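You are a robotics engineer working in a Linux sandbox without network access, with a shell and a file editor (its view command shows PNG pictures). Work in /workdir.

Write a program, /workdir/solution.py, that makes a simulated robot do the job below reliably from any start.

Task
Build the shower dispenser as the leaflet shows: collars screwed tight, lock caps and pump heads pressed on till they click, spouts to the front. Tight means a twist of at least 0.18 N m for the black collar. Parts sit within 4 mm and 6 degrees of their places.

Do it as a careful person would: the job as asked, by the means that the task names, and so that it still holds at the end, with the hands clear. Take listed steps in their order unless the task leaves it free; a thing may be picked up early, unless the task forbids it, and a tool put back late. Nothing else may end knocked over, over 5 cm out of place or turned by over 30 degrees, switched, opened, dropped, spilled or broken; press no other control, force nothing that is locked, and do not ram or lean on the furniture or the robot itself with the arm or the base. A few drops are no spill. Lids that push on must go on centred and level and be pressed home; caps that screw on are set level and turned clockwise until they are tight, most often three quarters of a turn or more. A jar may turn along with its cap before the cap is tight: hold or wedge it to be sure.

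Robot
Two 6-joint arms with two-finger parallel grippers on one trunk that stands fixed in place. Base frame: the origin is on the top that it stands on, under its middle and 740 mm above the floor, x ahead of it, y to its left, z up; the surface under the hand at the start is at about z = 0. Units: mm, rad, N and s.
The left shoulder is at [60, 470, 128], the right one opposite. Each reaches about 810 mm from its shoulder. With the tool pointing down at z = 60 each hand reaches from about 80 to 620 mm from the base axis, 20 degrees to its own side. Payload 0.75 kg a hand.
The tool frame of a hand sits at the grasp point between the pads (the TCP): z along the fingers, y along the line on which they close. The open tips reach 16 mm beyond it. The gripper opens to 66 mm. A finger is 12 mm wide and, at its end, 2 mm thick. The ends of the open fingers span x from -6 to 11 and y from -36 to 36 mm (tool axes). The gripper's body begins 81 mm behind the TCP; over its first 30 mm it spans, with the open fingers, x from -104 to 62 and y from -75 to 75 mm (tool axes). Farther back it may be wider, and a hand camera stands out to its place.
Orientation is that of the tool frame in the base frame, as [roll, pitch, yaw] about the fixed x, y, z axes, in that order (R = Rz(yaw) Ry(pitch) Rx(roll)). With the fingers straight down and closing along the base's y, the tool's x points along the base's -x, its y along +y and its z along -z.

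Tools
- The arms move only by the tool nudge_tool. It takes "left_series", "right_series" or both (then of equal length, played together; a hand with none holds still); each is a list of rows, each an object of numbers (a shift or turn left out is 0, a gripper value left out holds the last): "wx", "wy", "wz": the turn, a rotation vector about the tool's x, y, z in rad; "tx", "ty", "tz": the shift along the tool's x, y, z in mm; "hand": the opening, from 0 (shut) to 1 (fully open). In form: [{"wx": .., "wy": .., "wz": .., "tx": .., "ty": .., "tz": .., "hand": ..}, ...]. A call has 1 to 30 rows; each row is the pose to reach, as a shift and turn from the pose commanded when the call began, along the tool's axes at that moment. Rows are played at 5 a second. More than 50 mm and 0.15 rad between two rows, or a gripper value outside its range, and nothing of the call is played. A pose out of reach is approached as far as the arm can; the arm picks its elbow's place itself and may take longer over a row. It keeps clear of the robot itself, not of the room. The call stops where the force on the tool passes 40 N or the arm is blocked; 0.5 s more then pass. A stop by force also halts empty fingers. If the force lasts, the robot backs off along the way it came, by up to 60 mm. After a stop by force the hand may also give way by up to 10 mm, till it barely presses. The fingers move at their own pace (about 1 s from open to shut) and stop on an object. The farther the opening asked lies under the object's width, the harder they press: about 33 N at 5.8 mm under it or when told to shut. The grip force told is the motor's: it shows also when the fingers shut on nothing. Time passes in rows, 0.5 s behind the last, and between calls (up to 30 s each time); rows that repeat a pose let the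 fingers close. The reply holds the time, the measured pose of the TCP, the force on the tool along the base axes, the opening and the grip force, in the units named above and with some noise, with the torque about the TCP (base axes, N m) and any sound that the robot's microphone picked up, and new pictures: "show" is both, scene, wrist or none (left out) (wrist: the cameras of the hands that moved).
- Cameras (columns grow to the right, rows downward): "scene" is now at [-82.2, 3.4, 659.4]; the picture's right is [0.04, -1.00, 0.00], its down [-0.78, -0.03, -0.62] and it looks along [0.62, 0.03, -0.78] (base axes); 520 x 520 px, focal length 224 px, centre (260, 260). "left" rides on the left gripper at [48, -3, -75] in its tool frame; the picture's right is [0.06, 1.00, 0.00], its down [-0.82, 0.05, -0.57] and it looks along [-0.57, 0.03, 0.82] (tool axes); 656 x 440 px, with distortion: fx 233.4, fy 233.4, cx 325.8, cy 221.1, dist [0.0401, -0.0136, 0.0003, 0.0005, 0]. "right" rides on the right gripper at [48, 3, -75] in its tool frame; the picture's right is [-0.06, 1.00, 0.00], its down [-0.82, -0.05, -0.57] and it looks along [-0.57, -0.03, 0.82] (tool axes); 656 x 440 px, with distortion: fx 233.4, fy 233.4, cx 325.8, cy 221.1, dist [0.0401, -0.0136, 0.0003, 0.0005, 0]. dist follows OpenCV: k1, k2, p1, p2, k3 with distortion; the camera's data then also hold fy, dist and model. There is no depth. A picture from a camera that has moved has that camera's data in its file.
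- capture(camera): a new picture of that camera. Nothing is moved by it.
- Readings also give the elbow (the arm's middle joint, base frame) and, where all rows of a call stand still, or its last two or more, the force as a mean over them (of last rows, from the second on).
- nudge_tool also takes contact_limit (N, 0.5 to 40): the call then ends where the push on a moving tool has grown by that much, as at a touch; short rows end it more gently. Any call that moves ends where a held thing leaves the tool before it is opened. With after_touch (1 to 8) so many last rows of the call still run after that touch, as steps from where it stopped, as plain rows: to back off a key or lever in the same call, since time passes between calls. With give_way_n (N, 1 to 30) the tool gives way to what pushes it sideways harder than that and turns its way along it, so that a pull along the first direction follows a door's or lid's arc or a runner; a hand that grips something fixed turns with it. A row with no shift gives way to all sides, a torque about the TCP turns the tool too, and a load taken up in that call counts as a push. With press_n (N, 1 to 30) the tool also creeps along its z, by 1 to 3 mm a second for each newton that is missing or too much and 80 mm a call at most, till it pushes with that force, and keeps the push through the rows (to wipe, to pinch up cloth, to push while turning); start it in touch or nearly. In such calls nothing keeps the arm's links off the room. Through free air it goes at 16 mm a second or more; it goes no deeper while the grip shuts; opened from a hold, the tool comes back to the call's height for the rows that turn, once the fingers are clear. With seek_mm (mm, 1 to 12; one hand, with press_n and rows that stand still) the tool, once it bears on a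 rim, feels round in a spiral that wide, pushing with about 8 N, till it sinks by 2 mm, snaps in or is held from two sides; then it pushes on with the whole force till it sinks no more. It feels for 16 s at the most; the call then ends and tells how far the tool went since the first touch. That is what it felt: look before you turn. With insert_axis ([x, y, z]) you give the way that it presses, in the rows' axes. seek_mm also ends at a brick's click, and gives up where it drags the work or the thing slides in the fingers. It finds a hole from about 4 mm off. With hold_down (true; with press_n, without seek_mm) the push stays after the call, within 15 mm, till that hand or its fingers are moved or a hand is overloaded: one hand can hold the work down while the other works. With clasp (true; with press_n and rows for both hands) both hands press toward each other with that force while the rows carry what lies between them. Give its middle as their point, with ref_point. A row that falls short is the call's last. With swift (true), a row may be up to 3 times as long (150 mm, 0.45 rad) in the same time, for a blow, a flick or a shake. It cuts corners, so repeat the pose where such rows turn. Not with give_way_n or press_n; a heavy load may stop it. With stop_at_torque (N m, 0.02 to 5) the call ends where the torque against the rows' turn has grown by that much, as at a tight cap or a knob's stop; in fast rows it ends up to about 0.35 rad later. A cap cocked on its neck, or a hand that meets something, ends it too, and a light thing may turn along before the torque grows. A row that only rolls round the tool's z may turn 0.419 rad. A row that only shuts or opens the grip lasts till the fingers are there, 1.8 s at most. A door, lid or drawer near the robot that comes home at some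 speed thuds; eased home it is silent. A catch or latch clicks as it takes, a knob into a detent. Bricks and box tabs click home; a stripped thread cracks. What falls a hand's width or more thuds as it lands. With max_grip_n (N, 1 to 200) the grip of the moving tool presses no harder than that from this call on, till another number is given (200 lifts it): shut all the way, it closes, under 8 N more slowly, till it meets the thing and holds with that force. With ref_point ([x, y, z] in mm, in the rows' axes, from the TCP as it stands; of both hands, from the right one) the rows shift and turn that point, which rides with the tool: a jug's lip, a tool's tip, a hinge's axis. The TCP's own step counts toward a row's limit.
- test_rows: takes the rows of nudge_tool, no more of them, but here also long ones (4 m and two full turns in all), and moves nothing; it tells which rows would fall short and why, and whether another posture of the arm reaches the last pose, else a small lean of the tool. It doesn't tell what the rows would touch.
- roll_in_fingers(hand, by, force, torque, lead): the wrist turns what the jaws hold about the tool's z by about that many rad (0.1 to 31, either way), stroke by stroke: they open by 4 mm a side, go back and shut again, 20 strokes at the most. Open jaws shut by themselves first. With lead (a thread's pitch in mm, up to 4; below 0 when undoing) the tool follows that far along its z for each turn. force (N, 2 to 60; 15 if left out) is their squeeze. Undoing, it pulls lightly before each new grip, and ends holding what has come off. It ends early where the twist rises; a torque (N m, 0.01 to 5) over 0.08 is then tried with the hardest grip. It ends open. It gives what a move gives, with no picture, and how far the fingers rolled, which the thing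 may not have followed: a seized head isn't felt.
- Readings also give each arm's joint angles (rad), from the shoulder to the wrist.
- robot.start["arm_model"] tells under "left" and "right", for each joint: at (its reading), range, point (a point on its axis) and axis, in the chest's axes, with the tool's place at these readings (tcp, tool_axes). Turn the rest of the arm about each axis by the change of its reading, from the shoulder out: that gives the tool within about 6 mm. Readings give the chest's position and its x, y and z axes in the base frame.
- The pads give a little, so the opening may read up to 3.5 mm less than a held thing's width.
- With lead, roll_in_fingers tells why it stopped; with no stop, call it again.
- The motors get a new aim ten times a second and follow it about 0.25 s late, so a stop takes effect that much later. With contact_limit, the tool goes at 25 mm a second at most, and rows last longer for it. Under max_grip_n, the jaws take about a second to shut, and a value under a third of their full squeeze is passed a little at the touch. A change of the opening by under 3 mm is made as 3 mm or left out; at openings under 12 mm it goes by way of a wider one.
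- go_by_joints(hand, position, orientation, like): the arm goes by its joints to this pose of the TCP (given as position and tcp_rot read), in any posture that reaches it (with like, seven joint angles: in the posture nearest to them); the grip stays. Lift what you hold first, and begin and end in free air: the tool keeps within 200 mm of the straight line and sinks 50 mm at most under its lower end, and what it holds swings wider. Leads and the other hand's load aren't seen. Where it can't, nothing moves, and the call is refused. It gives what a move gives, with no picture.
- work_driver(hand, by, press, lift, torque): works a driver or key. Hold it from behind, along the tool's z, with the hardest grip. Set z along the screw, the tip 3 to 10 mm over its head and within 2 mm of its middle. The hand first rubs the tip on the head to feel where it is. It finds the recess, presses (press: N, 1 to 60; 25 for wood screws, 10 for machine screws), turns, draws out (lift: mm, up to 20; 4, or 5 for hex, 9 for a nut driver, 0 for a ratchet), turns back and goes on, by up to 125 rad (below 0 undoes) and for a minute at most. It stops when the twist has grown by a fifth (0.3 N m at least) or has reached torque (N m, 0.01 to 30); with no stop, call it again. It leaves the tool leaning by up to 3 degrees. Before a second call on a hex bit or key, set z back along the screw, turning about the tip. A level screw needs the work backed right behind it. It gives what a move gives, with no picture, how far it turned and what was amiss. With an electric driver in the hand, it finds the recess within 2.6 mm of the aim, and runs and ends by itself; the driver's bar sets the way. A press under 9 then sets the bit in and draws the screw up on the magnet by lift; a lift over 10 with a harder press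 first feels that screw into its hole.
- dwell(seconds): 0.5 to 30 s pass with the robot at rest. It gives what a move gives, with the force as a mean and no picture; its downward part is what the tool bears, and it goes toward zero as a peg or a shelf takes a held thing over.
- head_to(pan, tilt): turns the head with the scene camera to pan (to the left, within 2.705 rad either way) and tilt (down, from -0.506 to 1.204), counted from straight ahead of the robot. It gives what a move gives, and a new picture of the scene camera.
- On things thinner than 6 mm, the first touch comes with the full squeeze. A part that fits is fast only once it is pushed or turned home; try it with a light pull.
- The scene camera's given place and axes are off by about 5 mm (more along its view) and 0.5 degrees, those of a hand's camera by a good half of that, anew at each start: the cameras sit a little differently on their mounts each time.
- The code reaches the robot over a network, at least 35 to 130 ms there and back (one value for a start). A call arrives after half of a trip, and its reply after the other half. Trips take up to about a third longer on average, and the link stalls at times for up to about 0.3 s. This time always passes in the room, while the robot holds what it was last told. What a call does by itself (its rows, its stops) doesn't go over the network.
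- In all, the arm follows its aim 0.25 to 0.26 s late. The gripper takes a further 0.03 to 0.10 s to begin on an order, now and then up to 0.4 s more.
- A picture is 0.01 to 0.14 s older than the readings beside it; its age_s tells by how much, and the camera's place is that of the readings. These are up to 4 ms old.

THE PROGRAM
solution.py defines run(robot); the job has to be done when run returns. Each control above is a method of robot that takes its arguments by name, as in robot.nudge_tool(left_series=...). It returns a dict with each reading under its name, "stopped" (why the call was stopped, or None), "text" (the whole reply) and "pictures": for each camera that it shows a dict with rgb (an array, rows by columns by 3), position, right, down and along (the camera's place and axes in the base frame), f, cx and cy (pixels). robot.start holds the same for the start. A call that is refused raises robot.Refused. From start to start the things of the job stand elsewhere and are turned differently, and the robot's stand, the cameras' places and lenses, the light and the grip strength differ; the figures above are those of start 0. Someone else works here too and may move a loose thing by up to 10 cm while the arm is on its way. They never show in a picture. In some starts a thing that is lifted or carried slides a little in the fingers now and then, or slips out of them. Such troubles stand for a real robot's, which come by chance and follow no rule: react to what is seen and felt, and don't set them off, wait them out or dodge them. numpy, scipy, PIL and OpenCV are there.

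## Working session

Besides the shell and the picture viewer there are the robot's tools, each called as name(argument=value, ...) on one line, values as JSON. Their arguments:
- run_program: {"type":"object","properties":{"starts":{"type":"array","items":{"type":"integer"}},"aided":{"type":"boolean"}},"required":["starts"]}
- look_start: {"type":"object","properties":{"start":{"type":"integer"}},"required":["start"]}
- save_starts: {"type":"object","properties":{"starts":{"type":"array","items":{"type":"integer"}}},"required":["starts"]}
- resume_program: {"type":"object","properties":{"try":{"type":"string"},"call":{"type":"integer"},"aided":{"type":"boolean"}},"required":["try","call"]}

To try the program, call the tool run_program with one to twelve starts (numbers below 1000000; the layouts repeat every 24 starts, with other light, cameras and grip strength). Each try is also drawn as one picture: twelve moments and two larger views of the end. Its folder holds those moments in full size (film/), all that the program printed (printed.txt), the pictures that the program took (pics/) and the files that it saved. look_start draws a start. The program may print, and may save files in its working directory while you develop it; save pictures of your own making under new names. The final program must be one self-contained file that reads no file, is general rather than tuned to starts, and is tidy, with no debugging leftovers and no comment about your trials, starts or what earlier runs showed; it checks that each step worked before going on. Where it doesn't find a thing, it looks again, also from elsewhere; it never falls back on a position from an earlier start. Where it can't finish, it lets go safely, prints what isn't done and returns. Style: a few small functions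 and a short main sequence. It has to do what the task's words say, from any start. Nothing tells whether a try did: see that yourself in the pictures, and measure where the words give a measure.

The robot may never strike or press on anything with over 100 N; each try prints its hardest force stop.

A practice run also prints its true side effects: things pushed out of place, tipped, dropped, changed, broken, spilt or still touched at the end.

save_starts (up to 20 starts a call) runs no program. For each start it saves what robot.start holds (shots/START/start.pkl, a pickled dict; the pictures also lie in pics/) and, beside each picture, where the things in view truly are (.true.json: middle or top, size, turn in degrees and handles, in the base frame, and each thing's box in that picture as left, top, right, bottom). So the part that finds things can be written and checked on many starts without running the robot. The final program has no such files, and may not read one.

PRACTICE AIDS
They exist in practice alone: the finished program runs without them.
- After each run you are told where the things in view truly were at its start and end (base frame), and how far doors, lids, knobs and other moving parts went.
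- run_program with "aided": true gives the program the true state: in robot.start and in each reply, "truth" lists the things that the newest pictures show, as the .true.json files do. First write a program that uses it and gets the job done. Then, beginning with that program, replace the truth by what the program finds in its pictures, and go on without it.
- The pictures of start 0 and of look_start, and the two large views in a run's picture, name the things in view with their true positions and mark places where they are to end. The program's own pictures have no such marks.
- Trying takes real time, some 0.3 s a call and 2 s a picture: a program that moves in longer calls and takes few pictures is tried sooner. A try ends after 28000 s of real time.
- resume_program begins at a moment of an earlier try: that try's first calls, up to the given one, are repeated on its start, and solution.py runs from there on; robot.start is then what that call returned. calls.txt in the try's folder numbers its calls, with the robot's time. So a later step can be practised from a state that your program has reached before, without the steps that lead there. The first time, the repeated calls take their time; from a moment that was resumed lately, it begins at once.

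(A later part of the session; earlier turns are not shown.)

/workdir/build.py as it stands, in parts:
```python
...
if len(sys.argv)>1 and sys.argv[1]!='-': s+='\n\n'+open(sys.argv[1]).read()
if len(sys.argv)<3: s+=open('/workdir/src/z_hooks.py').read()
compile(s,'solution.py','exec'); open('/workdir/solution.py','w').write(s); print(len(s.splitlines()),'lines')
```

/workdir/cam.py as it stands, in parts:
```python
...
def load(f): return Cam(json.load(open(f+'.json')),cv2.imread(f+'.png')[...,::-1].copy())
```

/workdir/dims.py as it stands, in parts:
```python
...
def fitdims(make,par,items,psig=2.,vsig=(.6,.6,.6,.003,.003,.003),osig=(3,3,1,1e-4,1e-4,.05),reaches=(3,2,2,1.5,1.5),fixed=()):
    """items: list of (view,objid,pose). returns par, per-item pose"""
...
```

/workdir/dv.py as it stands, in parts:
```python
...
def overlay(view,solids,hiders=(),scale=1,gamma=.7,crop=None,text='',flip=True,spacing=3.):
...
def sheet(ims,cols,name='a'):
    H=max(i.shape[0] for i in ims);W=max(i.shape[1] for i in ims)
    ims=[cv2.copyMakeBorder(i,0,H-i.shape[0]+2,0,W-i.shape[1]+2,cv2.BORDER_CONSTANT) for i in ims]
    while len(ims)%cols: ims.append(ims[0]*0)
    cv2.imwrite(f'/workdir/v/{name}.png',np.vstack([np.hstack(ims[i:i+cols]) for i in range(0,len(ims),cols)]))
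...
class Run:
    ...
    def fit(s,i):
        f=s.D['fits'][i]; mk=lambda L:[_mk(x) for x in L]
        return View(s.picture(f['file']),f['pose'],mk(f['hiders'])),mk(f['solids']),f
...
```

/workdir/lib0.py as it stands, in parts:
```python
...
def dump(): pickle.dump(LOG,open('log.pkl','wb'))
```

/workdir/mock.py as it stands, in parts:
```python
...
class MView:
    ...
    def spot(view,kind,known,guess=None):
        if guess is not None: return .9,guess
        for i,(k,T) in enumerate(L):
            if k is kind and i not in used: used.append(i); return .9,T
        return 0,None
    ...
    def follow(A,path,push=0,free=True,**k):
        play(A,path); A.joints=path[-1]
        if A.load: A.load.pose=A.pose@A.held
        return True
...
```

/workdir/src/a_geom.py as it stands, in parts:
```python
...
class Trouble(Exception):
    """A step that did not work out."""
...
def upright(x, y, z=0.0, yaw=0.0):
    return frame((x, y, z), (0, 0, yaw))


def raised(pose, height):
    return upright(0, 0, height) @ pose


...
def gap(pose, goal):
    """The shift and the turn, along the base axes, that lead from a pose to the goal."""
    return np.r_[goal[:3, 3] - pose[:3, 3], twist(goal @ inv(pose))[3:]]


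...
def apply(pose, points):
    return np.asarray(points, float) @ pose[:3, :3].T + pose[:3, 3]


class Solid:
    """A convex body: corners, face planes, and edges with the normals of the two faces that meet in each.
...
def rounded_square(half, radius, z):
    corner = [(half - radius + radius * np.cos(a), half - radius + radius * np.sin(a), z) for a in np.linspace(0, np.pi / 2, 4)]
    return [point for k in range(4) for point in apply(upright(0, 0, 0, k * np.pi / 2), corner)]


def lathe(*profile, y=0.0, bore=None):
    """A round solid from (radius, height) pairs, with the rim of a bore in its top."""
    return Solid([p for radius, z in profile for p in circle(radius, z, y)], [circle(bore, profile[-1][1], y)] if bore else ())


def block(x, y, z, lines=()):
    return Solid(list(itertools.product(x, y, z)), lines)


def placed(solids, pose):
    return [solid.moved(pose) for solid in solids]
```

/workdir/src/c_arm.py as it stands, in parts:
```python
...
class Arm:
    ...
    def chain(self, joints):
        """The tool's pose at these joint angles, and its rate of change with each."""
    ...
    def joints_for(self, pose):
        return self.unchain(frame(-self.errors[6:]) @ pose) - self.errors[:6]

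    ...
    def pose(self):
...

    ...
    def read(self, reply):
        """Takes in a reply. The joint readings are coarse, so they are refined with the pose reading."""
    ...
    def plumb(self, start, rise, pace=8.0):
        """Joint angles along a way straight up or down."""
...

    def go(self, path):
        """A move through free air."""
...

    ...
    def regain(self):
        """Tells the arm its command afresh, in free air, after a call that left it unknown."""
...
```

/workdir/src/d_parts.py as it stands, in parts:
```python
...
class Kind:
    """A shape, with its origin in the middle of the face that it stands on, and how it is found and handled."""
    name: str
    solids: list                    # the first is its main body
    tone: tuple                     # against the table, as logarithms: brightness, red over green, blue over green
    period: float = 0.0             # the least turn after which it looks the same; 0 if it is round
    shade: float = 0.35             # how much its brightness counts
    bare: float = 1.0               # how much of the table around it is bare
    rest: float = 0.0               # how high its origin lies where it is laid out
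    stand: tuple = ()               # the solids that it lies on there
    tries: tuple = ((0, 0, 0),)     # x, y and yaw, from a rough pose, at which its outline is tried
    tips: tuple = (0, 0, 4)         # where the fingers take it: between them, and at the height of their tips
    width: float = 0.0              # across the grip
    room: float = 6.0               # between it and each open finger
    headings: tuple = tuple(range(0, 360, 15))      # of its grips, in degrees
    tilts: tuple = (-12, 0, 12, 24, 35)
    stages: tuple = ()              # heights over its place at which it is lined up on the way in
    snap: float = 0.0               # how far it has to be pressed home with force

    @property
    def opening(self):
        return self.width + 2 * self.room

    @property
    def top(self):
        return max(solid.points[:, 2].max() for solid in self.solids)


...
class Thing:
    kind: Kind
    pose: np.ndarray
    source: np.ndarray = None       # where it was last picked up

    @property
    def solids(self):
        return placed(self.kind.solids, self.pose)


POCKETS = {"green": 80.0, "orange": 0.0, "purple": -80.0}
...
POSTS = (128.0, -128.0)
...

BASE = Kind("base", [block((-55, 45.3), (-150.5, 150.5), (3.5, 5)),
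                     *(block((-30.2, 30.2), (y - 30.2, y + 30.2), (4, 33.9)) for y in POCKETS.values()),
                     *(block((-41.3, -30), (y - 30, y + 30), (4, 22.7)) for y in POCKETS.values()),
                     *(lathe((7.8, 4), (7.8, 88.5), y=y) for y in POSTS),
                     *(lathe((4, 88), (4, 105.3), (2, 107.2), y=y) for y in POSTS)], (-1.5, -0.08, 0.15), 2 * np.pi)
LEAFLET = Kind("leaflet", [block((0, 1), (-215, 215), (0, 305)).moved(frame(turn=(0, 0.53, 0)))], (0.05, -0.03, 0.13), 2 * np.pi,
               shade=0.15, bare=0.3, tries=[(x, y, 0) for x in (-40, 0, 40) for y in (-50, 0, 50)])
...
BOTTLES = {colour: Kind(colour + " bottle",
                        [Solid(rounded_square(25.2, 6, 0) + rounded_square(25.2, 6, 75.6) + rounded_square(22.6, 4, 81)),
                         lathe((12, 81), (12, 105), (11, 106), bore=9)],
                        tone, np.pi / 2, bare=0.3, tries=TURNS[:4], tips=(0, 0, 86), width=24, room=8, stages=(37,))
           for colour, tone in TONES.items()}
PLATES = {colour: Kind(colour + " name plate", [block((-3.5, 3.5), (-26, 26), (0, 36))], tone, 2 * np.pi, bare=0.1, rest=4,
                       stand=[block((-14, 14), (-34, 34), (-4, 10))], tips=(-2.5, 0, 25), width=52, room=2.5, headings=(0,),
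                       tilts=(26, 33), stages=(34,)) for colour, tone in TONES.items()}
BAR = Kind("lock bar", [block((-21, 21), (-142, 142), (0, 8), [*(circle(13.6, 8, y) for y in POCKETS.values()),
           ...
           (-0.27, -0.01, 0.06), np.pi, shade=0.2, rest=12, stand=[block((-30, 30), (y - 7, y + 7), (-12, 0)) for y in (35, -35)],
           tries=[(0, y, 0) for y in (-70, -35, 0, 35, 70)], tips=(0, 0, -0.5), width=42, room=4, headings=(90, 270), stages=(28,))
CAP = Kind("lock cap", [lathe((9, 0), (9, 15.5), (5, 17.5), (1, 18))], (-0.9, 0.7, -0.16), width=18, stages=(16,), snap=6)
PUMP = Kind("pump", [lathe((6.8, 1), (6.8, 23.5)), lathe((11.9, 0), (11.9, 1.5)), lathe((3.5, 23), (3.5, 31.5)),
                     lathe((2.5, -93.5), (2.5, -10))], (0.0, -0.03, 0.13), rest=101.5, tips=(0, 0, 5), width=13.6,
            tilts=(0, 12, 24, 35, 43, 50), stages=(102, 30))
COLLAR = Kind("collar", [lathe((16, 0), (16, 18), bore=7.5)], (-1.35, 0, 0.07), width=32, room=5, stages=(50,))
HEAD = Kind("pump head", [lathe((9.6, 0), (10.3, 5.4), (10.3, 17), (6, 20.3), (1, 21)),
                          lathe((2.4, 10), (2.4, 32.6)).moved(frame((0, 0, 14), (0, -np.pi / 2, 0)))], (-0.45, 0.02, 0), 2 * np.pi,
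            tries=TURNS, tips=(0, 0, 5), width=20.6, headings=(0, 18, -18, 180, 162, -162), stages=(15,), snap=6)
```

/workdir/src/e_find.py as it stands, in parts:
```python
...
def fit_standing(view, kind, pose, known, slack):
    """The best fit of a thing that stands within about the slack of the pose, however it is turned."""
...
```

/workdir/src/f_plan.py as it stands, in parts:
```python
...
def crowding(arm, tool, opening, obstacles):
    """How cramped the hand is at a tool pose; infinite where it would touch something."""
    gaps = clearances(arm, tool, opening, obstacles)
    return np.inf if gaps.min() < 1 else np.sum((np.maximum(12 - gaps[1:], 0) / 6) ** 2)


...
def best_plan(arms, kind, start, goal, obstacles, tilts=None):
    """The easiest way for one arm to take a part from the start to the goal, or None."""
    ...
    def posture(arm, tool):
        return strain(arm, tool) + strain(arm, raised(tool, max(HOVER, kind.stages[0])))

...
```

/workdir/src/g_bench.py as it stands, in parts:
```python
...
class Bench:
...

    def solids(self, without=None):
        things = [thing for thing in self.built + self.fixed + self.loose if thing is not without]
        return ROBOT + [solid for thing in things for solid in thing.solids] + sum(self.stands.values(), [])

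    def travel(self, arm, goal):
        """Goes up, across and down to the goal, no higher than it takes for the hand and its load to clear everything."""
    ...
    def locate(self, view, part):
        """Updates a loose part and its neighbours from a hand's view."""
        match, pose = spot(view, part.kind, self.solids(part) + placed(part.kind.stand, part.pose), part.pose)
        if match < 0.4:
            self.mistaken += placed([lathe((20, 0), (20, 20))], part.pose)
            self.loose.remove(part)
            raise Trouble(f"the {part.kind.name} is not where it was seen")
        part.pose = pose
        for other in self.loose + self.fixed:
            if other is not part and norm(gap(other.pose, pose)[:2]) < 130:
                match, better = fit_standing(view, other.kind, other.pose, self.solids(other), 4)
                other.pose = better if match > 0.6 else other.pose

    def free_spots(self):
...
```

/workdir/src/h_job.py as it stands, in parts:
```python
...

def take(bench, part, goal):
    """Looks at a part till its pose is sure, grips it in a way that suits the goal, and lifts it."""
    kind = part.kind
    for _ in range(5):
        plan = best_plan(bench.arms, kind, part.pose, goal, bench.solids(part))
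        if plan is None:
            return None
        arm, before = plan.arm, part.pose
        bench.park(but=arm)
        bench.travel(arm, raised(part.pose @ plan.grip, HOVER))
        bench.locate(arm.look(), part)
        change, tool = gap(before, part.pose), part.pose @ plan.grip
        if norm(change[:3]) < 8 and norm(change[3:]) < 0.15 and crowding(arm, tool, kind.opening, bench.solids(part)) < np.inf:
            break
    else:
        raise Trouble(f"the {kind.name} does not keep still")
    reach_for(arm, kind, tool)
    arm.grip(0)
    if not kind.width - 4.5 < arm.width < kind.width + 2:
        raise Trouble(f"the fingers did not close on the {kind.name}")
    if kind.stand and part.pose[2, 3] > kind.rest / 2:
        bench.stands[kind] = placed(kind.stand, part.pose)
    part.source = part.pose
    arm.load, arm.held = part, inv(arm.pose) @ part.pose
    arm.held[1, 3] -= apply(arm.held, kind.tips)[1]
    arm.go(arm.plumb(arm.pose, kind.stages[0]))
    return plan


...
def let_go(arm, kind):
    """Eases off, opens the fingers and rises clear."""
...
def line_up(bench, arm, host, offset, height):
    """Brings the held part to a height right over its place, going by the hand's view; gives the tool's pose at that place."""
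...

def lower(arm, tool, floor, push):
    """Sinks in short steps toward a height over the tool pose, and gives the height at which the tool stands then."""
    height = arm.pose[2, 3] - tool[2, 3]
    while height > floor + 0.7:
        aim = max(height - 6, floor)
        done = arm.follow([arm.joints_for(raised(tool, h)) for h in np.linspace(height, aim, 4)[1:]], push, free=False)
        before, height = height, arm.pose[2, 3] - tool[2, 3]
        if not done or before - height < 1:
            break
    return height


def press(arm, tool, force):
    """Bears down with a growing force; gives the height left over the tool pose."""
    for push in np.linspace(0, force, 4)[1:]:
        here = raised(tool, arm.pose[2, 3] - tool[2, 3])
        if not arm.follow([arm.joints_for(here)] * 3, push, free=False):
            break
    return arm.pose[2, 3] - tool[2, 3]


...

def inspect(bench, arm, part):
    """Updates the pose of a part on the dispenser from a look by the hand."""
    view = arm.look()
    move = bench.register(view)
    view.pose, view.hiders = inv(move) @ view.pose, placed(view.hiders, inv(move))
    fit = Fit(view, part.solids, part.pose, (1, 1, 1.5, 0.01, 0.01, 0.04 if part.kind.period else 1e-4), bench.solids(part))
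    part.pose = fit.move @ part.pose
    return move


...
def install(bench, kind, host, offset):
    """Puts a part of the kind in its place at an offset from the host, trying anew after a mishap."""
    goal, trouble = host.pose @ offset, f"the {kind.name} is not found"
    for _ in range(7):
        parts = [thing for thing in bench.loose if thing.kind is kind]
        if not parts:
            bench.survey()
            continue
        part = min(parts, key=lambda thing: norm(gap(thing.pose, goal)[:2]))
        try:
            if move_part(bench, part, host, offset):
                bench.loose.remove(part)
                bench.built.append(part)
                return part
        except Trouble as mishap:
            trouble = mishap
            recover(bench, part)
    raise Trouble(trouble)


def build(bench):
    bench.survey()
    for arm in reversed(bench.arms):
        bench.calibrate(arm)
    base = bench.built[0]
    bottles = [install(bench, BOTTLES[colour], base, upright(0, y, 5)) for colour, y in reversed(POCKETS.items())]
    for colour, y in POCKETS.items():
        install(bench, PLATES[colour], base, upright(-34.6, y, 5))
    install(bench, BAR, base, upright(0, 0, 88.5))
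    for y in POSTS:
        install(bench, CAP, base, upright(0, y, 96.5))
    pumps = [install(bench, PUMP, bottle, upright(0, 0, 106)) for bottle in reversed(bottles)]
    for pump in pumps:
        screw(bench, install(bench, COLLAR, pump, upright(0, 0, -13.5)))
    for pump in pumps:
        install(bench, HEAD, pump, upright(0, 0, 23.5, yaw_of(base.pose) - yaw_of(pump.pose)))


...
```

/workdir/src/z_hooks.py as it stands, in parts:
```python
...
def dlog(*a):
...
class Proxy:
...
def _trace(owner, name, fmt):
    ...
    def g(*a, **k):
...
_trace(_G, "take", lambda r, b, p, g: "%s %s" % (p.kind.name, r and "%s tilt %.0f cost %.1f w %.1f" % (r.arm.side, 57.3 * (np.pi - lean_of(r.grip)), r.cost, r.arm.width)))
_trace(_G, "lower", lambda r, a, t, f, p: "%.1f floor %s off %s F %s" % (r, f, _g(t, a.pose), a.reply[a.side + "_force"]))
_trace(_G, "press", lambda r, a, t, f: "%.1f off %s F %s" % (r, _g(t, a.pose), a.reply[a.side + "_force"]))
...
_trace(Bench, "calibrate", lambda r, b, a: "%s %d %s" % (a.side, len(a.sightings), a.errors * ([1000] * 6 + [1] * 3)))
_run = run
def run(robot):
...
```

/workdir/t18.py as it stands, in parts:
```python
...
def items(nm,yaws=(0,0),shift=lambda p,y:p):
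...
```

View /workdir/v/a.png

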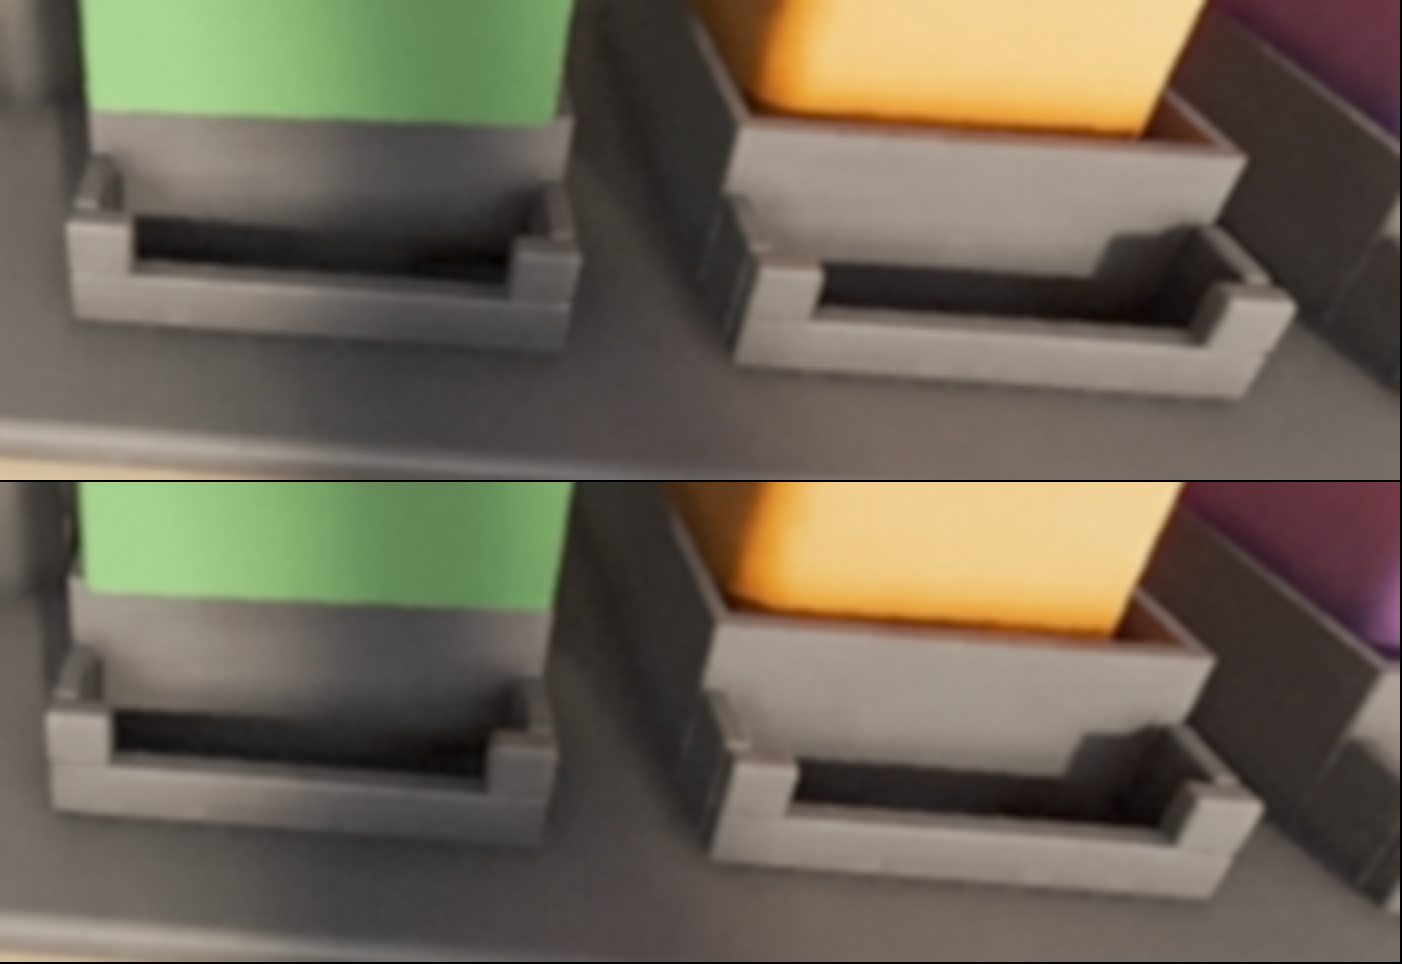

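```bash
cd /workdir && export OMP_NUM_THREADS=1 OPENBLAS_NUM_THREADS=1 && ls runs/010_start1 runs/010_start1/pics | head -20; cat t18.py; python3 - <<'E'
import pickle,json,glob
D=pickle.load(open('/workdir/runs/010_start1/dev.pkl','rb'))
last={}
for c in D['calls']:
    for t in c[2].get('truth',[]) or []:
        last[t['name']]=t
for k,t in last.items(): print({a:b for a,b in t.items() if a!='box'})
E
```

```text
runs/010_start1:
calls.txt
dev.pkl
dev.txt
film
film.png
pics
printed.txt
solution.py

runs/010_start1/pics:
000_left.json
000_left.png
000_right.json
000_right.png
000_scene.json
000_scene.png
007_scene.json
007_scene.png
010_right.json
from dims import *
R=[Run('008_start4'),Run('008_start22')]
def items(nm,yaws=(0,0),shift=lambda p,y:p):
    out=[]
    for k,r in enumerate(R):
        for n in r.D['notes']:
            if n['name']!=nm: continue
            fing=[Solid(p) for piece in (FINGER,KNUCKLE) for p in both_fingers(piece,n['width'])]
            v=View(r.picture(n['file']),n['pose'],placed(fing,n['tool']))
            th=[t for t in (r.D['start']['truth']['things'] if isinstance(r.D['start']['truth'],dict) else r.D['start']['truth']) if np.allclose(t['centre'],n['p'])][0]
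            out.append((v,k,upright(n['p'][0]+6.3,n['p'][1]-(0 if n['side']=='right' else 1),0,np.radians(th['yaw']))))
    return out
def pre(it,S,spread=(3,3,2,1e-4,1e-4,.05)):
    out=[]
    for v,k,T in it:
        f=Fit(v,placed(S,T),T,spread); print(' %d'%k,((f.move@T-T)[:3,3]).round(1),'%.2f'%f.match,end=''); out.append((v,k,f.move@T))
    print(); return out
def rsq(h,r,z): return [(sx*(h-r)+r*np.cos(a+k*np.pi/2),sy*(h-r)+r*np.sin(a+k*np.pi/2),z) for k,(sx,sy) in enumerate(((1,1),(-1,1),(-1,-1),(1,-1))) for a in np.linspace(0,np.pi/2,4)]
O=lambda d:type('o',(),d)

def do(nm,mk,par,scale,crop,fixed=(),which=(0,2,5,6),it=None,spread=(3,3,1,1e-4,1e-4,.05),**k):
    it=pre(it or items(nm),mk(O(par)),spread)
    S,P,o,d=fitdims(mk,par,it,vsig=(1,1,1,.003,.003,.003),fixed=fixed,**k); print('z',[round(p[2,3],1) for p in P])
    return [overlay(it[i][0],placed(S,P[i]),scale=scale,crop=crop) for i in which]
if __name__=='__main__':
    ims=do('bottle',lambda g:[Solid(rsq(g.h,g.r,g.z0)+rsq(g.h,g.r,g.z1)+rsq(g.h2,g.r-2,g.z2)),lathe((g.nr,g.z2),(g.nr,g.top),bore=g.ir)],dict(h=25,r=6,z0=0,z1=75,h2=22.5,z2=80,nr=10.5,top=106,ir=8),2,(150,150),('top',))
    ims+=do('plate',lambda g:[block((-g.w,g.w),(-g.t,g.t),(14,g.top))],dict(w=26,t=3.5,top=40),2.5,(120,120),('top',))
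    ims+=do('bar',lambda g:[block((-g.l,g.l),(-g.w,g.w),(12,20),[[(x+p[0],p[1],20) for p in circle(r,0)] for x,r in((0,g.r),(80,g.r),(-80,g.r),(g.py,g.r2),(-g.py,g.r2))])],dict(l=142,w=21,r=13,py=128,r2=5),1,(300,300),which=(0,2,6,7))
    sheet(ims,4)
{'name': 'green dispenser bottle', 'centre': [334.0, 130.0, 59.0], 'size': [50.0, 50.0, 106.0], 'yaw': 90.0, 'tilt': 0, 'foot_top_z': [6.0, 112.0]}
{'name': 'green name plate', 'centre': [319.0, 284.0, 22.0], 'size': [52.0, 7.0, 36.0], 'yaw': -89.0, 'tilt': 0, 'foot_top_z': [4.0, 40.0]}
{'name': 'dip tube pump', 'centre': [434.0, -306.0, 71.0], 'size': [24.0, 24.0, 125.0], 'yaw': -90.0, 'tilt': 0, 'foot_top_z': [8.0, 133.0]}
{'name': 'orange dispenser bottle', 'centre': [334.0, 50.0, 59.0], 'size': [50.0, 50.0, 106.0], 'yaw': -90.0, 'tilt': 0, 'foot_top_z': [6.0, 112.0]}
{'name': 'orange name plate', 'centre': [319.0, 412.0, 22.0], 'size': [52.0, 7.0, 36.0], 'yaw': -90.0, 'tilt': 0, 'foot_top_z': [4.0, 40.0]}
{'name': 'purple dispenser bottle', 'centre': [334.0, -30.0, 59.0], 'size': [50.0, 50.0, 106.0], 'yaw': 91.0, 'tilt': 0, 'foot_top_z': [6.0, 112.0]}
{'name': 'purple name plate', 'centre': [319.0, 350.0, 22.0], 'size': [52.0, 7.0, 36.0], 'yaw': -90.0, 'tilt': 0, 'foot_top_z': [4.0, 40.0]}
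{'name': 'lock bar', 'centre': [239.0, 340.0, 16.0], 'size': [284.0, 42.0, 8.0], 'yaw': -90.0, 'tilt': 0, 'foot_top_z': [12.0, 20.0]}
{'name': 'black collar', 'centre': [340.0, -336.0, 9.0], 'size': [33.0, 31.0, 18.0], 'yaw': -160.0, 'tilt': 0, 'foot_top_z': [0.0, 18.0]}
{'name': 'pump head', 'centre': [160.0, -285.0, 11.0], 'size': [21.0, 43.0, 21.0], 'yaw': 71.0, 'tilt': 0, 'foot_top_z': [0.0, 21.0]}
```

```bash
cd /workdir && export OMP_NUM_THREADS=1 OPENBLAS_NUM_THREADS=1 && cat > t27.py <<'E'
from dims import *
R=[Run('010_start1'),Run('010_start6')]
it=[];seen=set()
for k,r in enumerate(R):
    n=0
    for i,f in enumerate(r.D['fits']):
        if f['who'].startswith(('register','calibrate')) and (k,f['file']) not in seen and f['match']>.45:
            seen.add((k,f['file']))
            v,S,f=r.fit(i)
            if len(S)>=17:
                n+=1
                if n>4: continue
            nb=len(BASE.solids)
            # base pose from first solid
            a=BASE.solids[0].points; b=S[0].points
            Rm=Rotation.align_vectors(b-b.mean(0),a-a.mean(0))[0].as_matrix(); T=np.eye(4); T[:3,:3]=Rm; T[:3,3]=b.mean(0)-Rm@a.mean(0)
            v.hiders+=placed(S[nb:],f['move'])
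            it.append((v,len(it),f['move']@T@upright(0,0,-1),f['file'],k))
print(len(it))
def mk(g):
    S=[block((-g.xf,g.xb),(-g.yl,g.yl),(g.zl,g.zp))]
    for y in (80,0,-80):
        S.append(block((-g.px,g.px),(y-g.py,y+g.py),(g.zp-1,g.pz)))
        S.append(block((-g.sx,-g.sx+3),(y-g.sy,y+g.sy),(g.zp-1,g.lz)))
        for s in (1,-1):
            S.append(block((-g.sx,-g.px+1),(y+s*g.sy,y+s*g.iy),(g.zp-1,g.sz)))
            S.append(block((-g.sx,-g.ix),(y+s*g.sy,y+s*g.ly),(g.zp-1,g.sz)))
    for y in (g.qy,-g.qy):
        S+= [lathe((g.qr,g.zp-1),(g.qr,g.qz),y=y), lathe((g.pr,g.qz-1),(g.pr,g.pt-2),(g.pr-2,g.pt),y=y)]
    return S
par=dict(xf=55,xb=45.3,yl=150.5,zl=4.5,zp=6,px=30.2,py=30.2,pz=34.9,sx=41.3,sy=30,lz=15,iy=27,sz=23.7,ix=38.3,ly=22,qy=128,qr=7.8,qz=89.5,pr=4,pt=108)
S,P,o,d=fitdims(mk,par,[x[:3] for x in it],vsig=(.1,.1,.1,.0003,.0003,.0003),osig=(2,2,2,.01,.01,.01),fixed=('zp',),reaches=(2,2,1.5,1.5,1.5))
pickle.dump((it,P,S),open('/tmp/b.pkl','wb'))
j=[i for i,x in enumerate(it) if x[3]=='228_left'][0]
sheet([overlay(it[j][0],placed(S,P[j]),scale=3,spacing=2)[780:1230,500:1900]],1)
E
python3 t27.py
```

```text
52
xf=54.76(0.04) xb=45.41(0.07) yl=150.79(0.06) zl=5.96(0.03) zp=6.00(0.00) px=30.12(0.03) py=30.16(0.02) pz=36.29(0.07) sx=42.05(0.04) sy=29.84(0.04) lz=18.17(0.06) iy=26.83(0.04) sz=25.88(0.08) ix=38.94(0.06) ly=22.59(0.05) qy=128.02(0.04) qr=7.77(0.02) qz=90.85(0.13) pr=4.02(0.03) pt=109.42(0.16) match 0.82
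```

View /workdir/v/a.png

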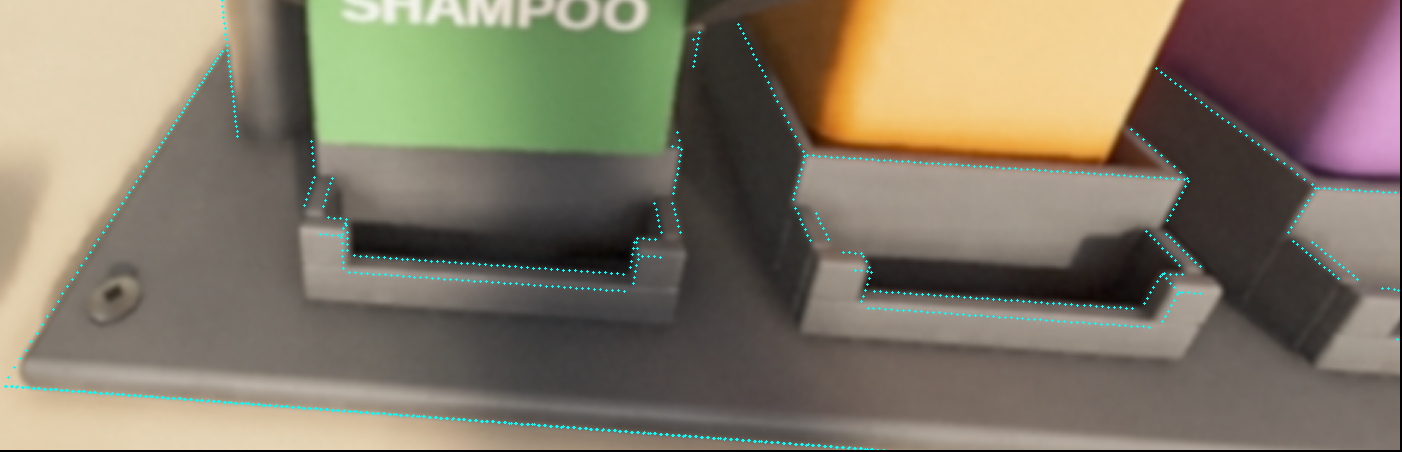

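```bash
cd /workdir && export OMP_NUM_THREADS=1 OPENBLAS_NUM_THREADS=1 && cat > t28.py <<'E'
from dims import *
it,P,S0=pickle.load(open('/tmp/b.pkl','rb'))
def rect(x0,x1,y,z): return [(x,yy,z) for x in (x0,x1) for yy in (y,-y)]
def base(g):
    S=[Solid(rect(-g.xf+.7,g.xb-.7,g.yl-.7,g.z0)+rect(-g.xf,g.xb,g.yl,g.z0+1.2)+rect(-g.xf,g.xb,g.yl,g.zp-1.2)+rect(-g.xf+.7,g.xb-.7,g.yl-.7,g.zp))]
    for y in (80,0,-80):
        S.append(block((-g.px,g.px),(y-g.py,y+g.py),(5.5,g.pz)))
        S.append(block((-g.sx,-g.sx+3),(y-g.sy,y+g.sy),(5.5,g.lz)))
        for s in (1,-1):
            S.append(block((-g.sx,-g.px),(y+s*g.sy,y+s*g.iy),(5.5,g.sz)))
            S.append(block((-g.sx,-g.ix),(y+s*(g.iy+.5),y+s*g.ly),(g.lz-.5,g.sz)))
    for y in (g.qy,-g.qy):
        S+= [lathe((g.qr,5.5),(g.qr,g.qz),y=y), lathe((g.pr,g.qz-1),(g.pr,g.pt-2),(g.pr-2,g.pt),y=y)]
    return S
if __name__=='__main__':
  par=dict(xf=54,xb=45.3,yl=150.5,z0=1,zp=6,px=30.1,py=30.1,pz=36,sx=42,sy=30,lz=18,iy=27,sz=25.7,ix=39,ly=22.6,qy=128,qr=7.8,qz=90.6,pr=4,pt=109.2)
  S,P,o,d=fitdims(base,par,[(x[0],x[1],p@upright(0,0,.3)) for x,p in zip(it,P)],vsig=(.1,.1,.1,.0003,.0003,.0003),osig=(2,2,2,.01,.01,.01),fixed=('pz',),reaches=(2,2,1.5,1.5,1.5))
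  pickle.dump((it,P,S),open('/tmp/b2.pkl','wb'))
  # bottles
  R=[Run('010_start1'),Run('010_start6')]
  items=[]
  for x,p in zip(it,P):
    v=x[0]
    if int(x[3][:3])<50: continue
    v.hiders=v.hiders[:]
    r=R[x[4]]; f=[f for f in r.D['fits'] if f['file']==x[3] and f['who'].startswith('register')][0]
    nb=(len(f['solids'])-len(BASE.solids))//2
    v.hiders=v.hiders[:len(v.hiders)-2*nb]+placed(S,p)
    ins=[g for g in r.D['fits'] if g['file']==x[3] and g['who'].startswith('inspect')]
    if ins: v.hiders=v.hiders[:-len(S)][-4:]+placed(S,p); nb+=1
    for y in (-80,0,80)[:nb]:
        w=copy.copy(v); w.hiders=v.hiders+[s for yy in (-80,0,80)[:nb] if yy!=y for s in placed(BOTTLES['green'].solids,p@upright(0,yy,6))]
        items.append((w,(x[4],y),p@upright(0,y,6)))
  print(len(items))
  mk=lambda g:[Solid(rounded_square(g.h,g.r,0)+rounded_square(g.h,g.r,g.z1)+rounded_square(g.h2,g.r-2,g.z2)),lathe((g.nr,g.z2),(g.nr,g.top-1),(g.nr-1,g.top),bore=g.ir)]
  Sb,Pb,o,d=fitdims(mk,dict(h=25.2,r=6,z1=78,h2=22.6,z2=83,nr=12,top=107,ir=9),items,vsig=(.2,.2,.2,.001,.001,.001),osig=(1.5,1.5,.01,.001,.001,.02),reaches=(4,3,2,1.5,1.5))
  print(o)
  sheet([overlay(items[j][0],placed(Sb,Pb[j]),scale=2.5,crop=(170,170)) for j in np.linspace(0,len(items)-1,6).astype(int)],3)
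E
python3 t28.py
```

```text
xf=53.84(0.05) xb=44.94(0.07) yl=149.97(0.07) z0=-0.56(0.10) zp=9.23(0.12) px=30.04(0.03) py=30.12(0.02) pz=36.00(0.00) sx=41.62(0.04) sy=29.79(0.03) lz=17.49(0.06) iy=26.84(0.04) sz=25.78(0.05) ix=38.84(0.06) ly=22.71(0.04) qy=128.23(0.04) qr=7.88(0.02) qz=90.42(0.12) pr=3.97(0.03) pt=108.82(0.15) match 0.82
47
h=25.08(0.06) r=5.63(0.24) z1=80.45(0.16) h2=21.39(0.26) z2=84.11(0.19) nr=11.99(0.04) top=108.73(0.11) ir=8.43(0.05) match 0.80
[[ 0.62 -0.31  0.    0.   -0.    0.02]
 [-0.05 -0.27 -0.    0.   -0.    0.01]
 [ 0.8  -0.05 -0.   -0.    0.   -0.  ]
 [-0.09 -0.4  -0.    0.   -0.    0.03]
 [-0.47 -0.16  0.   -0.   -0.   -0.02]
 [ 0.31  0.1   0.    0.   -0.    0.  ]]
```

View /workdir/v/a.png

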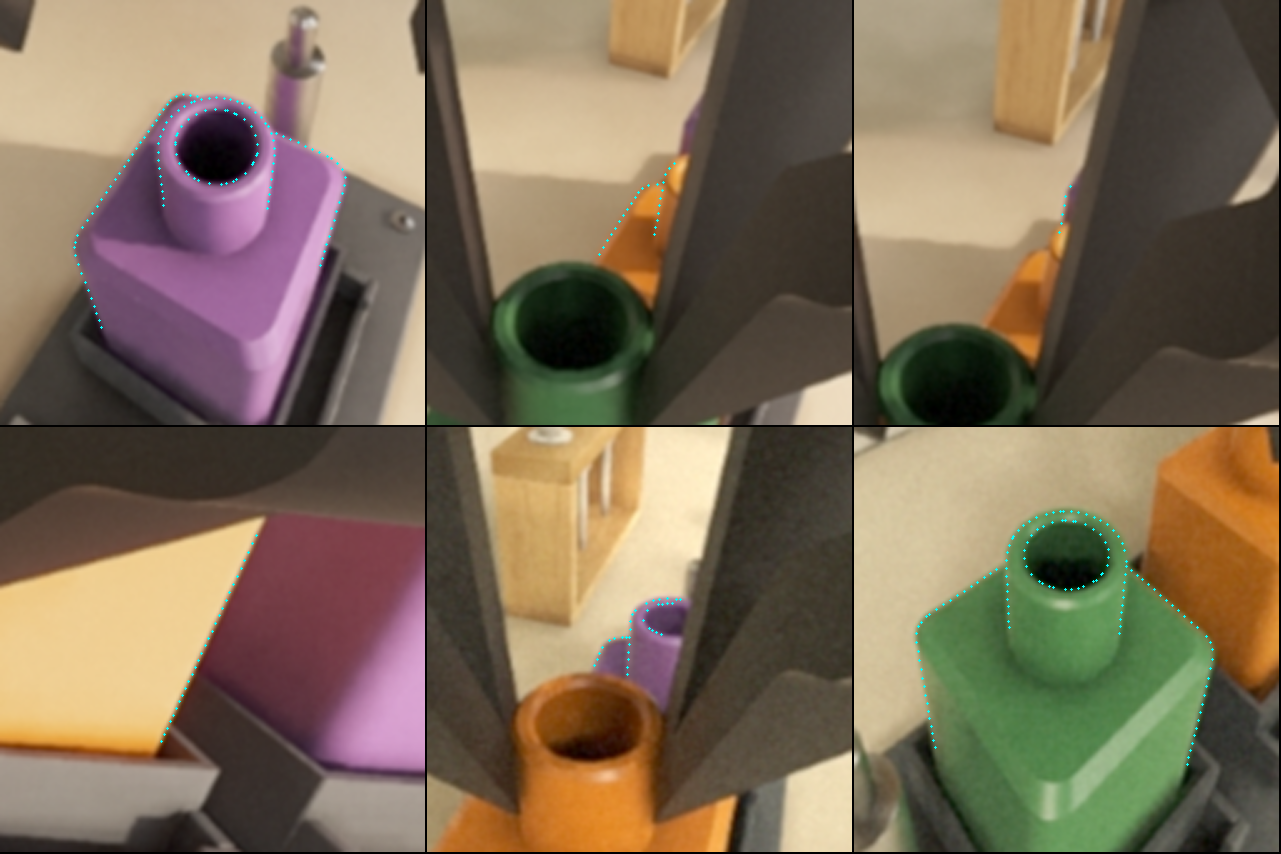

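```bash
cd /workdir && export OMP_NUM_THREADS=1 OPENBLAS_NUM_THREADS=1 && cat > t29.py <<'E'
from dims import *
it,P,S0=pickle.load(open('/tmp/b2.pkl','rb'))
def rect(x0,x1,y,z): return [(x,yy,z) for x in (x0,x1) for yy in (y,-y)]
def base(g):
    S=[Solid(rect(-g.xf,g.xb,g.yl,g.z0)+rect(-g.xf,g.xb,g.yl,g.zp-1.2)+rect(-g.xf+.7,g.xb-.7,g.yl-.7,g.zp))]
    for y in (80,0,-80):
        S.append(block((-g.px,g.px),(y-g.py,y+g.py),(5.5,g.pz)))
        S.append(block((-g.sx,-g.sx+3),(y-g.sy,y+g.sy),(5.5,g.lz)))
        for s in (1,-1):
            S.append(block((-g.sx,-g.px),(y+s*g.sy,y+s*g.iy),(5.5,g.sz)))
            S.append(block((-g.sx,-g.ix),(y+s*(g.iy+.5),y+s*g.ly),(g.lz-.5,g.sz)))
    for y in (g.qy,-g.qy):
        S+= [lathe((g.qr,5.5),(g.qr,g.qz),y=y), lathe((g.pr,g.qz-1),(g.pr,g.pt-2),(g.pr-2,g.pt),y=y)]
    return S
par=dict(xf=54.5,xb=45.3,yl=150.5,z0=.5,zp=6,px=30.1,py=30.1,pz=33.3,sx=41.6,sy=29.8,lz=14.8,iy=26.85,sz=23,ix=38.85,ly=22.7,qy=128,qr=7.8,qz=87.7,pr=4,pt=106.1)
S,P,o,d=fitdims(base,par,[(x[0],x[1],p@upright(0,0,2.7)) for x,p in zip(it,P)],vsig=(.1,.1,.1,.0003,.0003,.0003),osig=(2,2,2,.01,.01,.01),fixed=('pz',),reaches=(2,2,1.5,1.5,1.5))
R=Run('010_start1')
for x,p in zip(it,P):
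    if x[4]==0 and int(x[3][:3])>220:
        f=[f for f in R.D['fits'] if f['file']==x[3] and f['who'].startswith('in_hand')][-1]
        pts=apply(inv(p)@f['move'],f['solids'][0][0]); print(x[3],pts.mean(0),pts[pts[:,2]<pts[:,2].mean()].mean(0))
E
python3 t29.py
```

```text
xf=53.70(0.05) xb=44.97(0.07) yl=149.92(0.06) z0=-2.46(0.09) zp=6.82(0.12) px=30.06(0.03) py=30.13(0.02) pz=33.30(0.00) sx=41.57(0.04) sy=29.80(0.03) lz=14.70(0.06) iy=26.84(0.04) sz=23.13(0.05) ix=38.87(0.06) ly=22.67(0.04) qy=128.29(0.04) qr=7.87(0.02) qz=87.65(0.12) pr=3.97(0.03) pt=106.01(0.16) match 0.82
228_left [-34.66  81.16  55.92] [-34.58  81.    37.93]
237_left [-34.99  79.48  57.72] [-34.85  79.04  39.73]
260_left [-35.86  80.8   55.75] [-35.55  80.74  37.75]
266_left [-35.38  79.2   57.63] [-35.46  78.93  39.64]
```

```bash
cd /workdir && export OMP_NUM_THREADS=1 OPENBLAS_NUM_THREADS=1 && python3 - <<'E'
import re
def sub(f,a,b,n=1):
    s=open(f).read(); assert a in s,(f,a); open(f,'w').write(s.replace(a,b) if n==0 else s.replace(a,b,n))
f='src/d_parts.py'
s=open(f).read()
i=s.index('BASE = Kind('); j=s.index('LEAFLET = ')
s=s[:i]+'''POCKET = [block((-30.1, 30.1), (-30.1, 30.1), (5.5, 33.3)), block((-41.6, -38.6), (-29.8, 29.8), (5.5, 14.7)),
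          *(block((-41.6, -30), (side * 26.8, side * 29.8), (5.5, 23.1)) for side in (1, -1)),
          *(block((-41.6, -38.8), (side * 22.7, side * 27.3), (14.2, 23.1)) for side in (1, -1))]
POST = [lathe((7.9, 5.5), (7.9, 87.7)), lathe((4, 87), (4, 104), (2, 106))]

BASE = Kind("base", [Solid([(x, side * y, z) for side in (1, -1) for xs, y, z in
                            (((-53.7, 45), 150, -2.4), ((-53.7, 45), 150, 5.6), ((-53, 44.3), 149.3, 6.8)) for x in xs]),
                     *(solid for y in POCKETS.values() for solid in placed(POCKET, upright(0, y))),
                     *(solid for y in POSTS for solid in placed(POST, upright(0, y)))], (-1.5, -0.08, 0.15), 2 * np.pi)
'''+s[j:]
s=s.replace('rounded_square(25.2, 6, 0) + rounded_square(25.2, 6, 75.6) + rounded_square(22.6, 4, 81)','rounded_square(25.1, 5.6, 0) + rounded_square(25.1, 5.6, 77.7) + rounded_square(21.4, 3.6, 81.4)')
s=s.replace('(11, 106), bore=9)','(11, 106), bore=8.4)')
s=s.replace('tips=(-2.5, 0, 25), width=52, room=2.5','tips=(-2.5, 0, 26), width=52, room=2.2')
s=s.replace('stages=(37,)','stages=((0, 37),)').replace('stages=(34,)','stages=((-1.5, 34), (0.4, 21))').replace('stages=(28,)','stages=((0, 30),)')
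s=s.replace('stages=(16,)','stages=((0, 16),)').replace('stages=(102, 30)','stages=((0, 102), (0, 30))').replace('stages=(50,)','stages=((0, 50),)').replace('stages=(15,)','stages=((0, 15),)')
s=s.replace('# heights over its place at which it is lined up on the way in','# x and z, from its place, at which it is lined up on the way in')
s=s.replace('tips=(0, 0, -0.5)','tips=(0, 0, 0.5)')
s=s.replace('''    @property
    def top(self):''','''    @property
    def lift(self):
        return self.stages[0][1]

    @property
    def top(self):''')
s=s.replace('''    source: np.ndarray = None       # where it was last picked up
''','''    source: np.ndarray = None       # where it was last picked up
    sure: bool = False              # whether a hand's camera has seen it there
''')
open(f,'w').write(s)
sub('src/f_plan.py','kind.stages[0]','kind.lift')
sub('src/f_plan.py','np.inf if gaps.min() < 1 else','np.inf if gaps.min() < 0.3 else')
f='src/g_bench.py'
sub(f,'''        part.pose = pose
        for other in self.loose + self.fixed:
            if other is not part and norm(gap(other.pose, pose)[:2]) < 130:
                match, better = fit_standing(view, other.kind, other.pose, self.solids(other), 4)
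                other.pose = better if match > 0.6 else other.pose
''','''        part.pose, part.sure = pose, True
        for other in self.loose + self.fixed:
            if other is not part and norm(gap(other.pose, pose)[:2]) < 130:
                match, better = spot(view, other.kind, self.solids(other) + placed(other.kind.stand, other.pose), other.pose)
                if match > 0.55:
                    other.pose, other.sure = better, True
''')
f='src/h_job.py'
sub(f,'''        plan = best_plan(bench.arms, kind, part.pose, goal, bench.solids(part))
''','''        plan = best_plan(bench.arms, kind, part.pose, goal, bench.solids(part, sure=True))
''')
sub(f,'arm.go(arm.plumb(arm.pose, kind.stages[0]))','arm.go(arm.plumb(arm.pose, kind.lift))')
sub(f,'crowding(arm, tool, kind.opening, bench.solids(part)) < np.inf','crowding(arm, tool, kind.opening, bench.solids(part, sure=True)) < np.inf')
sub('src/g_bench.py','''    def solids(self, without=None):
        things = [thing for thing in self.built + self.fixed + self.loose if thing is not without]
''','''    def solids(self, without=None, sure=False):
        things = [thing for thing in self.built + self.fixed + [thing for thing in self.loose if thing.sure or not sure] if thing is not without]
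''')
s=open(f).read()
i=s.index('def press('); j=s.index('def inspect(')
s=s[:i]+'''def wiggle(arm, radius):
    """Bears down lightly and circles with the wrist alone, so that a part that sits on a rim finds its hole."""
    joints = arm.joints_for(raised(arm.pose, -2))
    rates = arm.chain(joints)[1][[0, 1, 5], 3:]
    reaches = radius * np.sin(np.linspace(0, np.pi, 28)) ** 0.7
    arm.follow([joints + np.r_[0, 0, 0, np.linalg.solve(rates, (r * np.cos(0.8 * k), r * np.sin(0.8 * k), 0))]
                for k, r in enumerate(np.nan_to_num(reaches))], 2, free=False)


def work_in(arm, tool, floor, slack):
    """Lowers the held part till it is within the slack of a height, wiggling it where it catches; gives its height."""
    height = lower(arm, tool, floor)
    for radius in (1.8, 3.2):
        if height > floor + slack:
            wiggle(arm, radius)
            height = lower(arm, raised(arm.pose, tool[2, 3] - arm.pose[2, 3]), floor)
    return height


def press(arm, tool, force):
    """Bears down with a growing force; gives the height left over the tool pose."""
    for push in np.linspace(0, force, 5)[1:]:
        if not arm.follow([arm.joints_for(raised(arm.pose, -1))] * 3, push, free=False):
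            break
    return arm.pose[2, 3] - tool[2, 3]


def put(bench, arm, host, offset):
    """Sets the held part into its place at an offset from the host, or with no host onto the table, and lets go."""
    part, kind = arm.load, arm.load.kind
    stages = kind.stages if host else ((0, kind.lift if offset[2, 3] > 3 else 12),)
    goal = host.pose @ offset if host else offset
    bench.travel(arm, raised(goal, stages[0][1]) @ inv(arm.held))
    for attempt in range(3):
        for (x, height), (_, floor) in zip(stages, [*stages[1:], (0, -2)]):
            tool = line_up(bench, arm, host, offset @ upright(x, 0), height)
            left = work_in(arm, tool, floor, 5.5 + kind.snap * (floor < 0))
        if host and kind.snap and kind is not COLLAR and left < kind.snap + 8:
            left = press(arm, tool, 30)
        if left < (9 if kind is COLLAR else 3.5):
            let_go(arm, kind)
            part.pose = raised(goal, max(left, 0) * (kind is COLLAR))
            return
        arm.follow(arm.plumb(arm.pose, stages[0][1] - left), free=False)
        arm.regain()
    raise Trouble(f"the {kind.name} does not go into its place")


'''+s[j:]
s=s.replace('def lower(arm, tool, floor, push):','def lower(arm, tool, floor):').replace('[1:]], push, free=False)\n        before','[1:]], 2 * (aim < 3), free=False)\n        before')
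s=s.replace('upright(0, y, 5)','upright(0, y, 6)').replace('upright(-34.6, y, 5)','upright(-34.4, y, 6)').replace('88.5','87.7').replace('96.5','95.7')
s=s.replace('for _ in range(7):','for _ in range(ATTEMPTS):').replace('def take(','ATTEMPTS = 7\n\n\ndef take(')
open(f,'w').write(s)
sub('src/d_parts.py','room=5, stages=((0, 50),))','room=5, stages=((0, 50),), snap=5)')
f='src/z_hooks.py'
sub(f,'lambda r, a, t, f, p: "%.1f floor','lambda r, a, t, f: "%.1f floor')
sub(f,'_run = run','''_trace(_G, "wiggle", lambda r, a, x: x)
ATTEMPTS = 3
_inst = install
def install(bench, kind, host, offset):
    try: return _inst(bench, kind, host, offset)
    except Trouble as e:
        dlog("GIVEUP", e); print("GIVEUP", e)
        if kind in PLATES.values() or kind in (CAP, HEAD): return None
        raise
_run = run''')
E
cat mock.py; python3 build.py; python3 mock.py 1 6 22 2>&1 | tail -20
```

```text
# ideal mock: kinematics only, vision replaced by the layout
from dv import *
import dv, traceback
from multiprocessing import Pool
def layout(s):
    th=[]
    for c in('scene','left','right'):
        for t in json.load(open(f'shots/{s}/pics/000_{c}.true.json'))['things']:
            if not any(t['name']==u['name'] and t['centre']==u['centre'] for u in th): th.append(t)
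    P=max([t['centre'] for t in th if 'tube' in t['name']],key=lambda p:p[1]); xb,yb=P[0]-99.5,P[1]+244
    L=[(BASE,upright(xb,yb)),(RACK,upright(P[0],P[1]-56)),(LEAFLET,upright(xb+(120 if s in(2,5,10) else 228),yb-60*(s in(2,10))))]
    for t in th:
        n=t['name'].split(); x,y=t['centre'][:2]; a=np.radians(t['yaw'])
        if n[-1]=='bottle': L.append((BOTTLES[n[0]],upright(x,y,0,a)))
        if n[-1]=='plate': L.append((PLATES[n[0]],upright(x,y,4)))
        if n[-1]=='bar': L.append((BAR,upright(x,y,12)))
        if n[-1]=='collar': L.append((COLLAR,upright(x,y)))
        if n[-1]=='head': L.append((HEAD,upright(x,y,0,a+np.pi/2*(1 if s%2 else -1))@frame((11,0,0))))
    rg=np.random.default_rng(s); n=0
    while n<2:
        p=np.array([xb-rg.uniform(80,190),yb-rg.uniform(40,200),5])
        if min(so.distance(p[None])[0] for k,T in L for so in placed(k.solids,T))>40 and norm(p)>90: L.append((CAP,upright(*p[:2]))); n+=1
    return L
class MFit:
    def __init__(s,*a,**k): s.move=np.eye(4); s.match=.9; s.count=200; s.step=np.zeros(6); s.covariance=np.eye(6)*1e-4
class MView:
    def __init__(s,picture,pose=None,hiders=()): s.picture=picture; s.pose=np.eye(4) if pose is None else pose; s.hiders=list(hiders)
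def one(s):
    L=layout(s); start=pickle.load(open(f'shots/{s}/start.pkl','rb')); out=[]; N=[0,0]
    class R:
        def head_to(s,**k): return dict(pictures=dict(scene={}))
        def roll_in_fingers(s,**k): return None
    R.start=start; used=[]
    def spot(view,kind,known,guess=None):
        if guess is not None: return .9,guess
        for i,(k,T) in enumerate(L):
            if k is kind and i not in used: used.append(i); return .9,T
        return 0,None
    def play(A,aims,opening=None,**k):
        N[0]+=1; N[1]+=len(A.rows(aims)); A.aim=aims[-1]; A.reply=dict(stopped=None,text='',pictures={A.side:{}})
        if opening is not None: A.width=opening or cur[0].width
        return True
    def follow(A,path,push=0,free=True,**k):
        play(A,path); A.joints=path[-1]
        if A.load: A.load.pose=A.pose@A.held
        return True
    cur=[None]; rd=Arm.read; tk=dv.take
    def take(b,part,goal):
        cur[0]=part.kind; p=tk(b,part,goal)
        if p: out.append('%s%s%d:%.0f'%(part.kind.name.split()[-1][:2],p.arm.side[0].upper(),round(57.3*(np.pi-lean_of(p.grip))),p.cost)+('>' if goal[2,3]==0 else ''))
        return p
    Arm.play=play; Arm.follow=follow; Arm.regain=lambda A:None; Arm.read=lambda A,r: r and rd(A,r)
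    dv.spot=spot; dv.Fit=MFit; dv.View=MView; dv.take=take; dv.fit_standing=lambda v,k,p,*a:(.9,p); t=time.time()
    try: dv.run(R())
    except Trouble as e: out.append('!! '+str(e))
    except Exception: out.append(traceback.format_exc()[-500:])
    Arm.read=rd; dv.take=tk
    print(s,'%ds'%(time.time()-t),N,' '.join(out),flush=True)
if __name__=='__main__': Pool(2).map(one,[int(a) for a in sys.argv[1:]] or range(24),1)
1204 lines
6 13s [484, 3015] boL24:2 boL12:1 boL24:2 plL26:11 plL26:11 plL26:9 baL12:4 caL12:2 caR0:2 puR35:6 puR12:4 puR0:3 coR24:5 coR12:2 coR0:1 heR35:9 heR12:4 heR0:2
1 14s [485, 3153] boL12:1 boL0:0 boL0:0 plL26:11 plL26:10 plL26:8 baL0:3 caL0:2 caR0:2 puR43:9 puR24:5 puR12:3 coL24:3 coR24:3 coR0:1 heL0:1 heR24:6 heR0:3
22 16s [517, 3479] boL12:1 boL0:0 boL0:0 plL26:11 plL26:10 plL26:8 baL0:3 caL0:2 caR12:2 puR43:9 puR24:5 puR12:3 coR0:6> coL0:1 coR24:3 coR0:2 heR0:2> heL12:2 heL12:6 heR12:3
```

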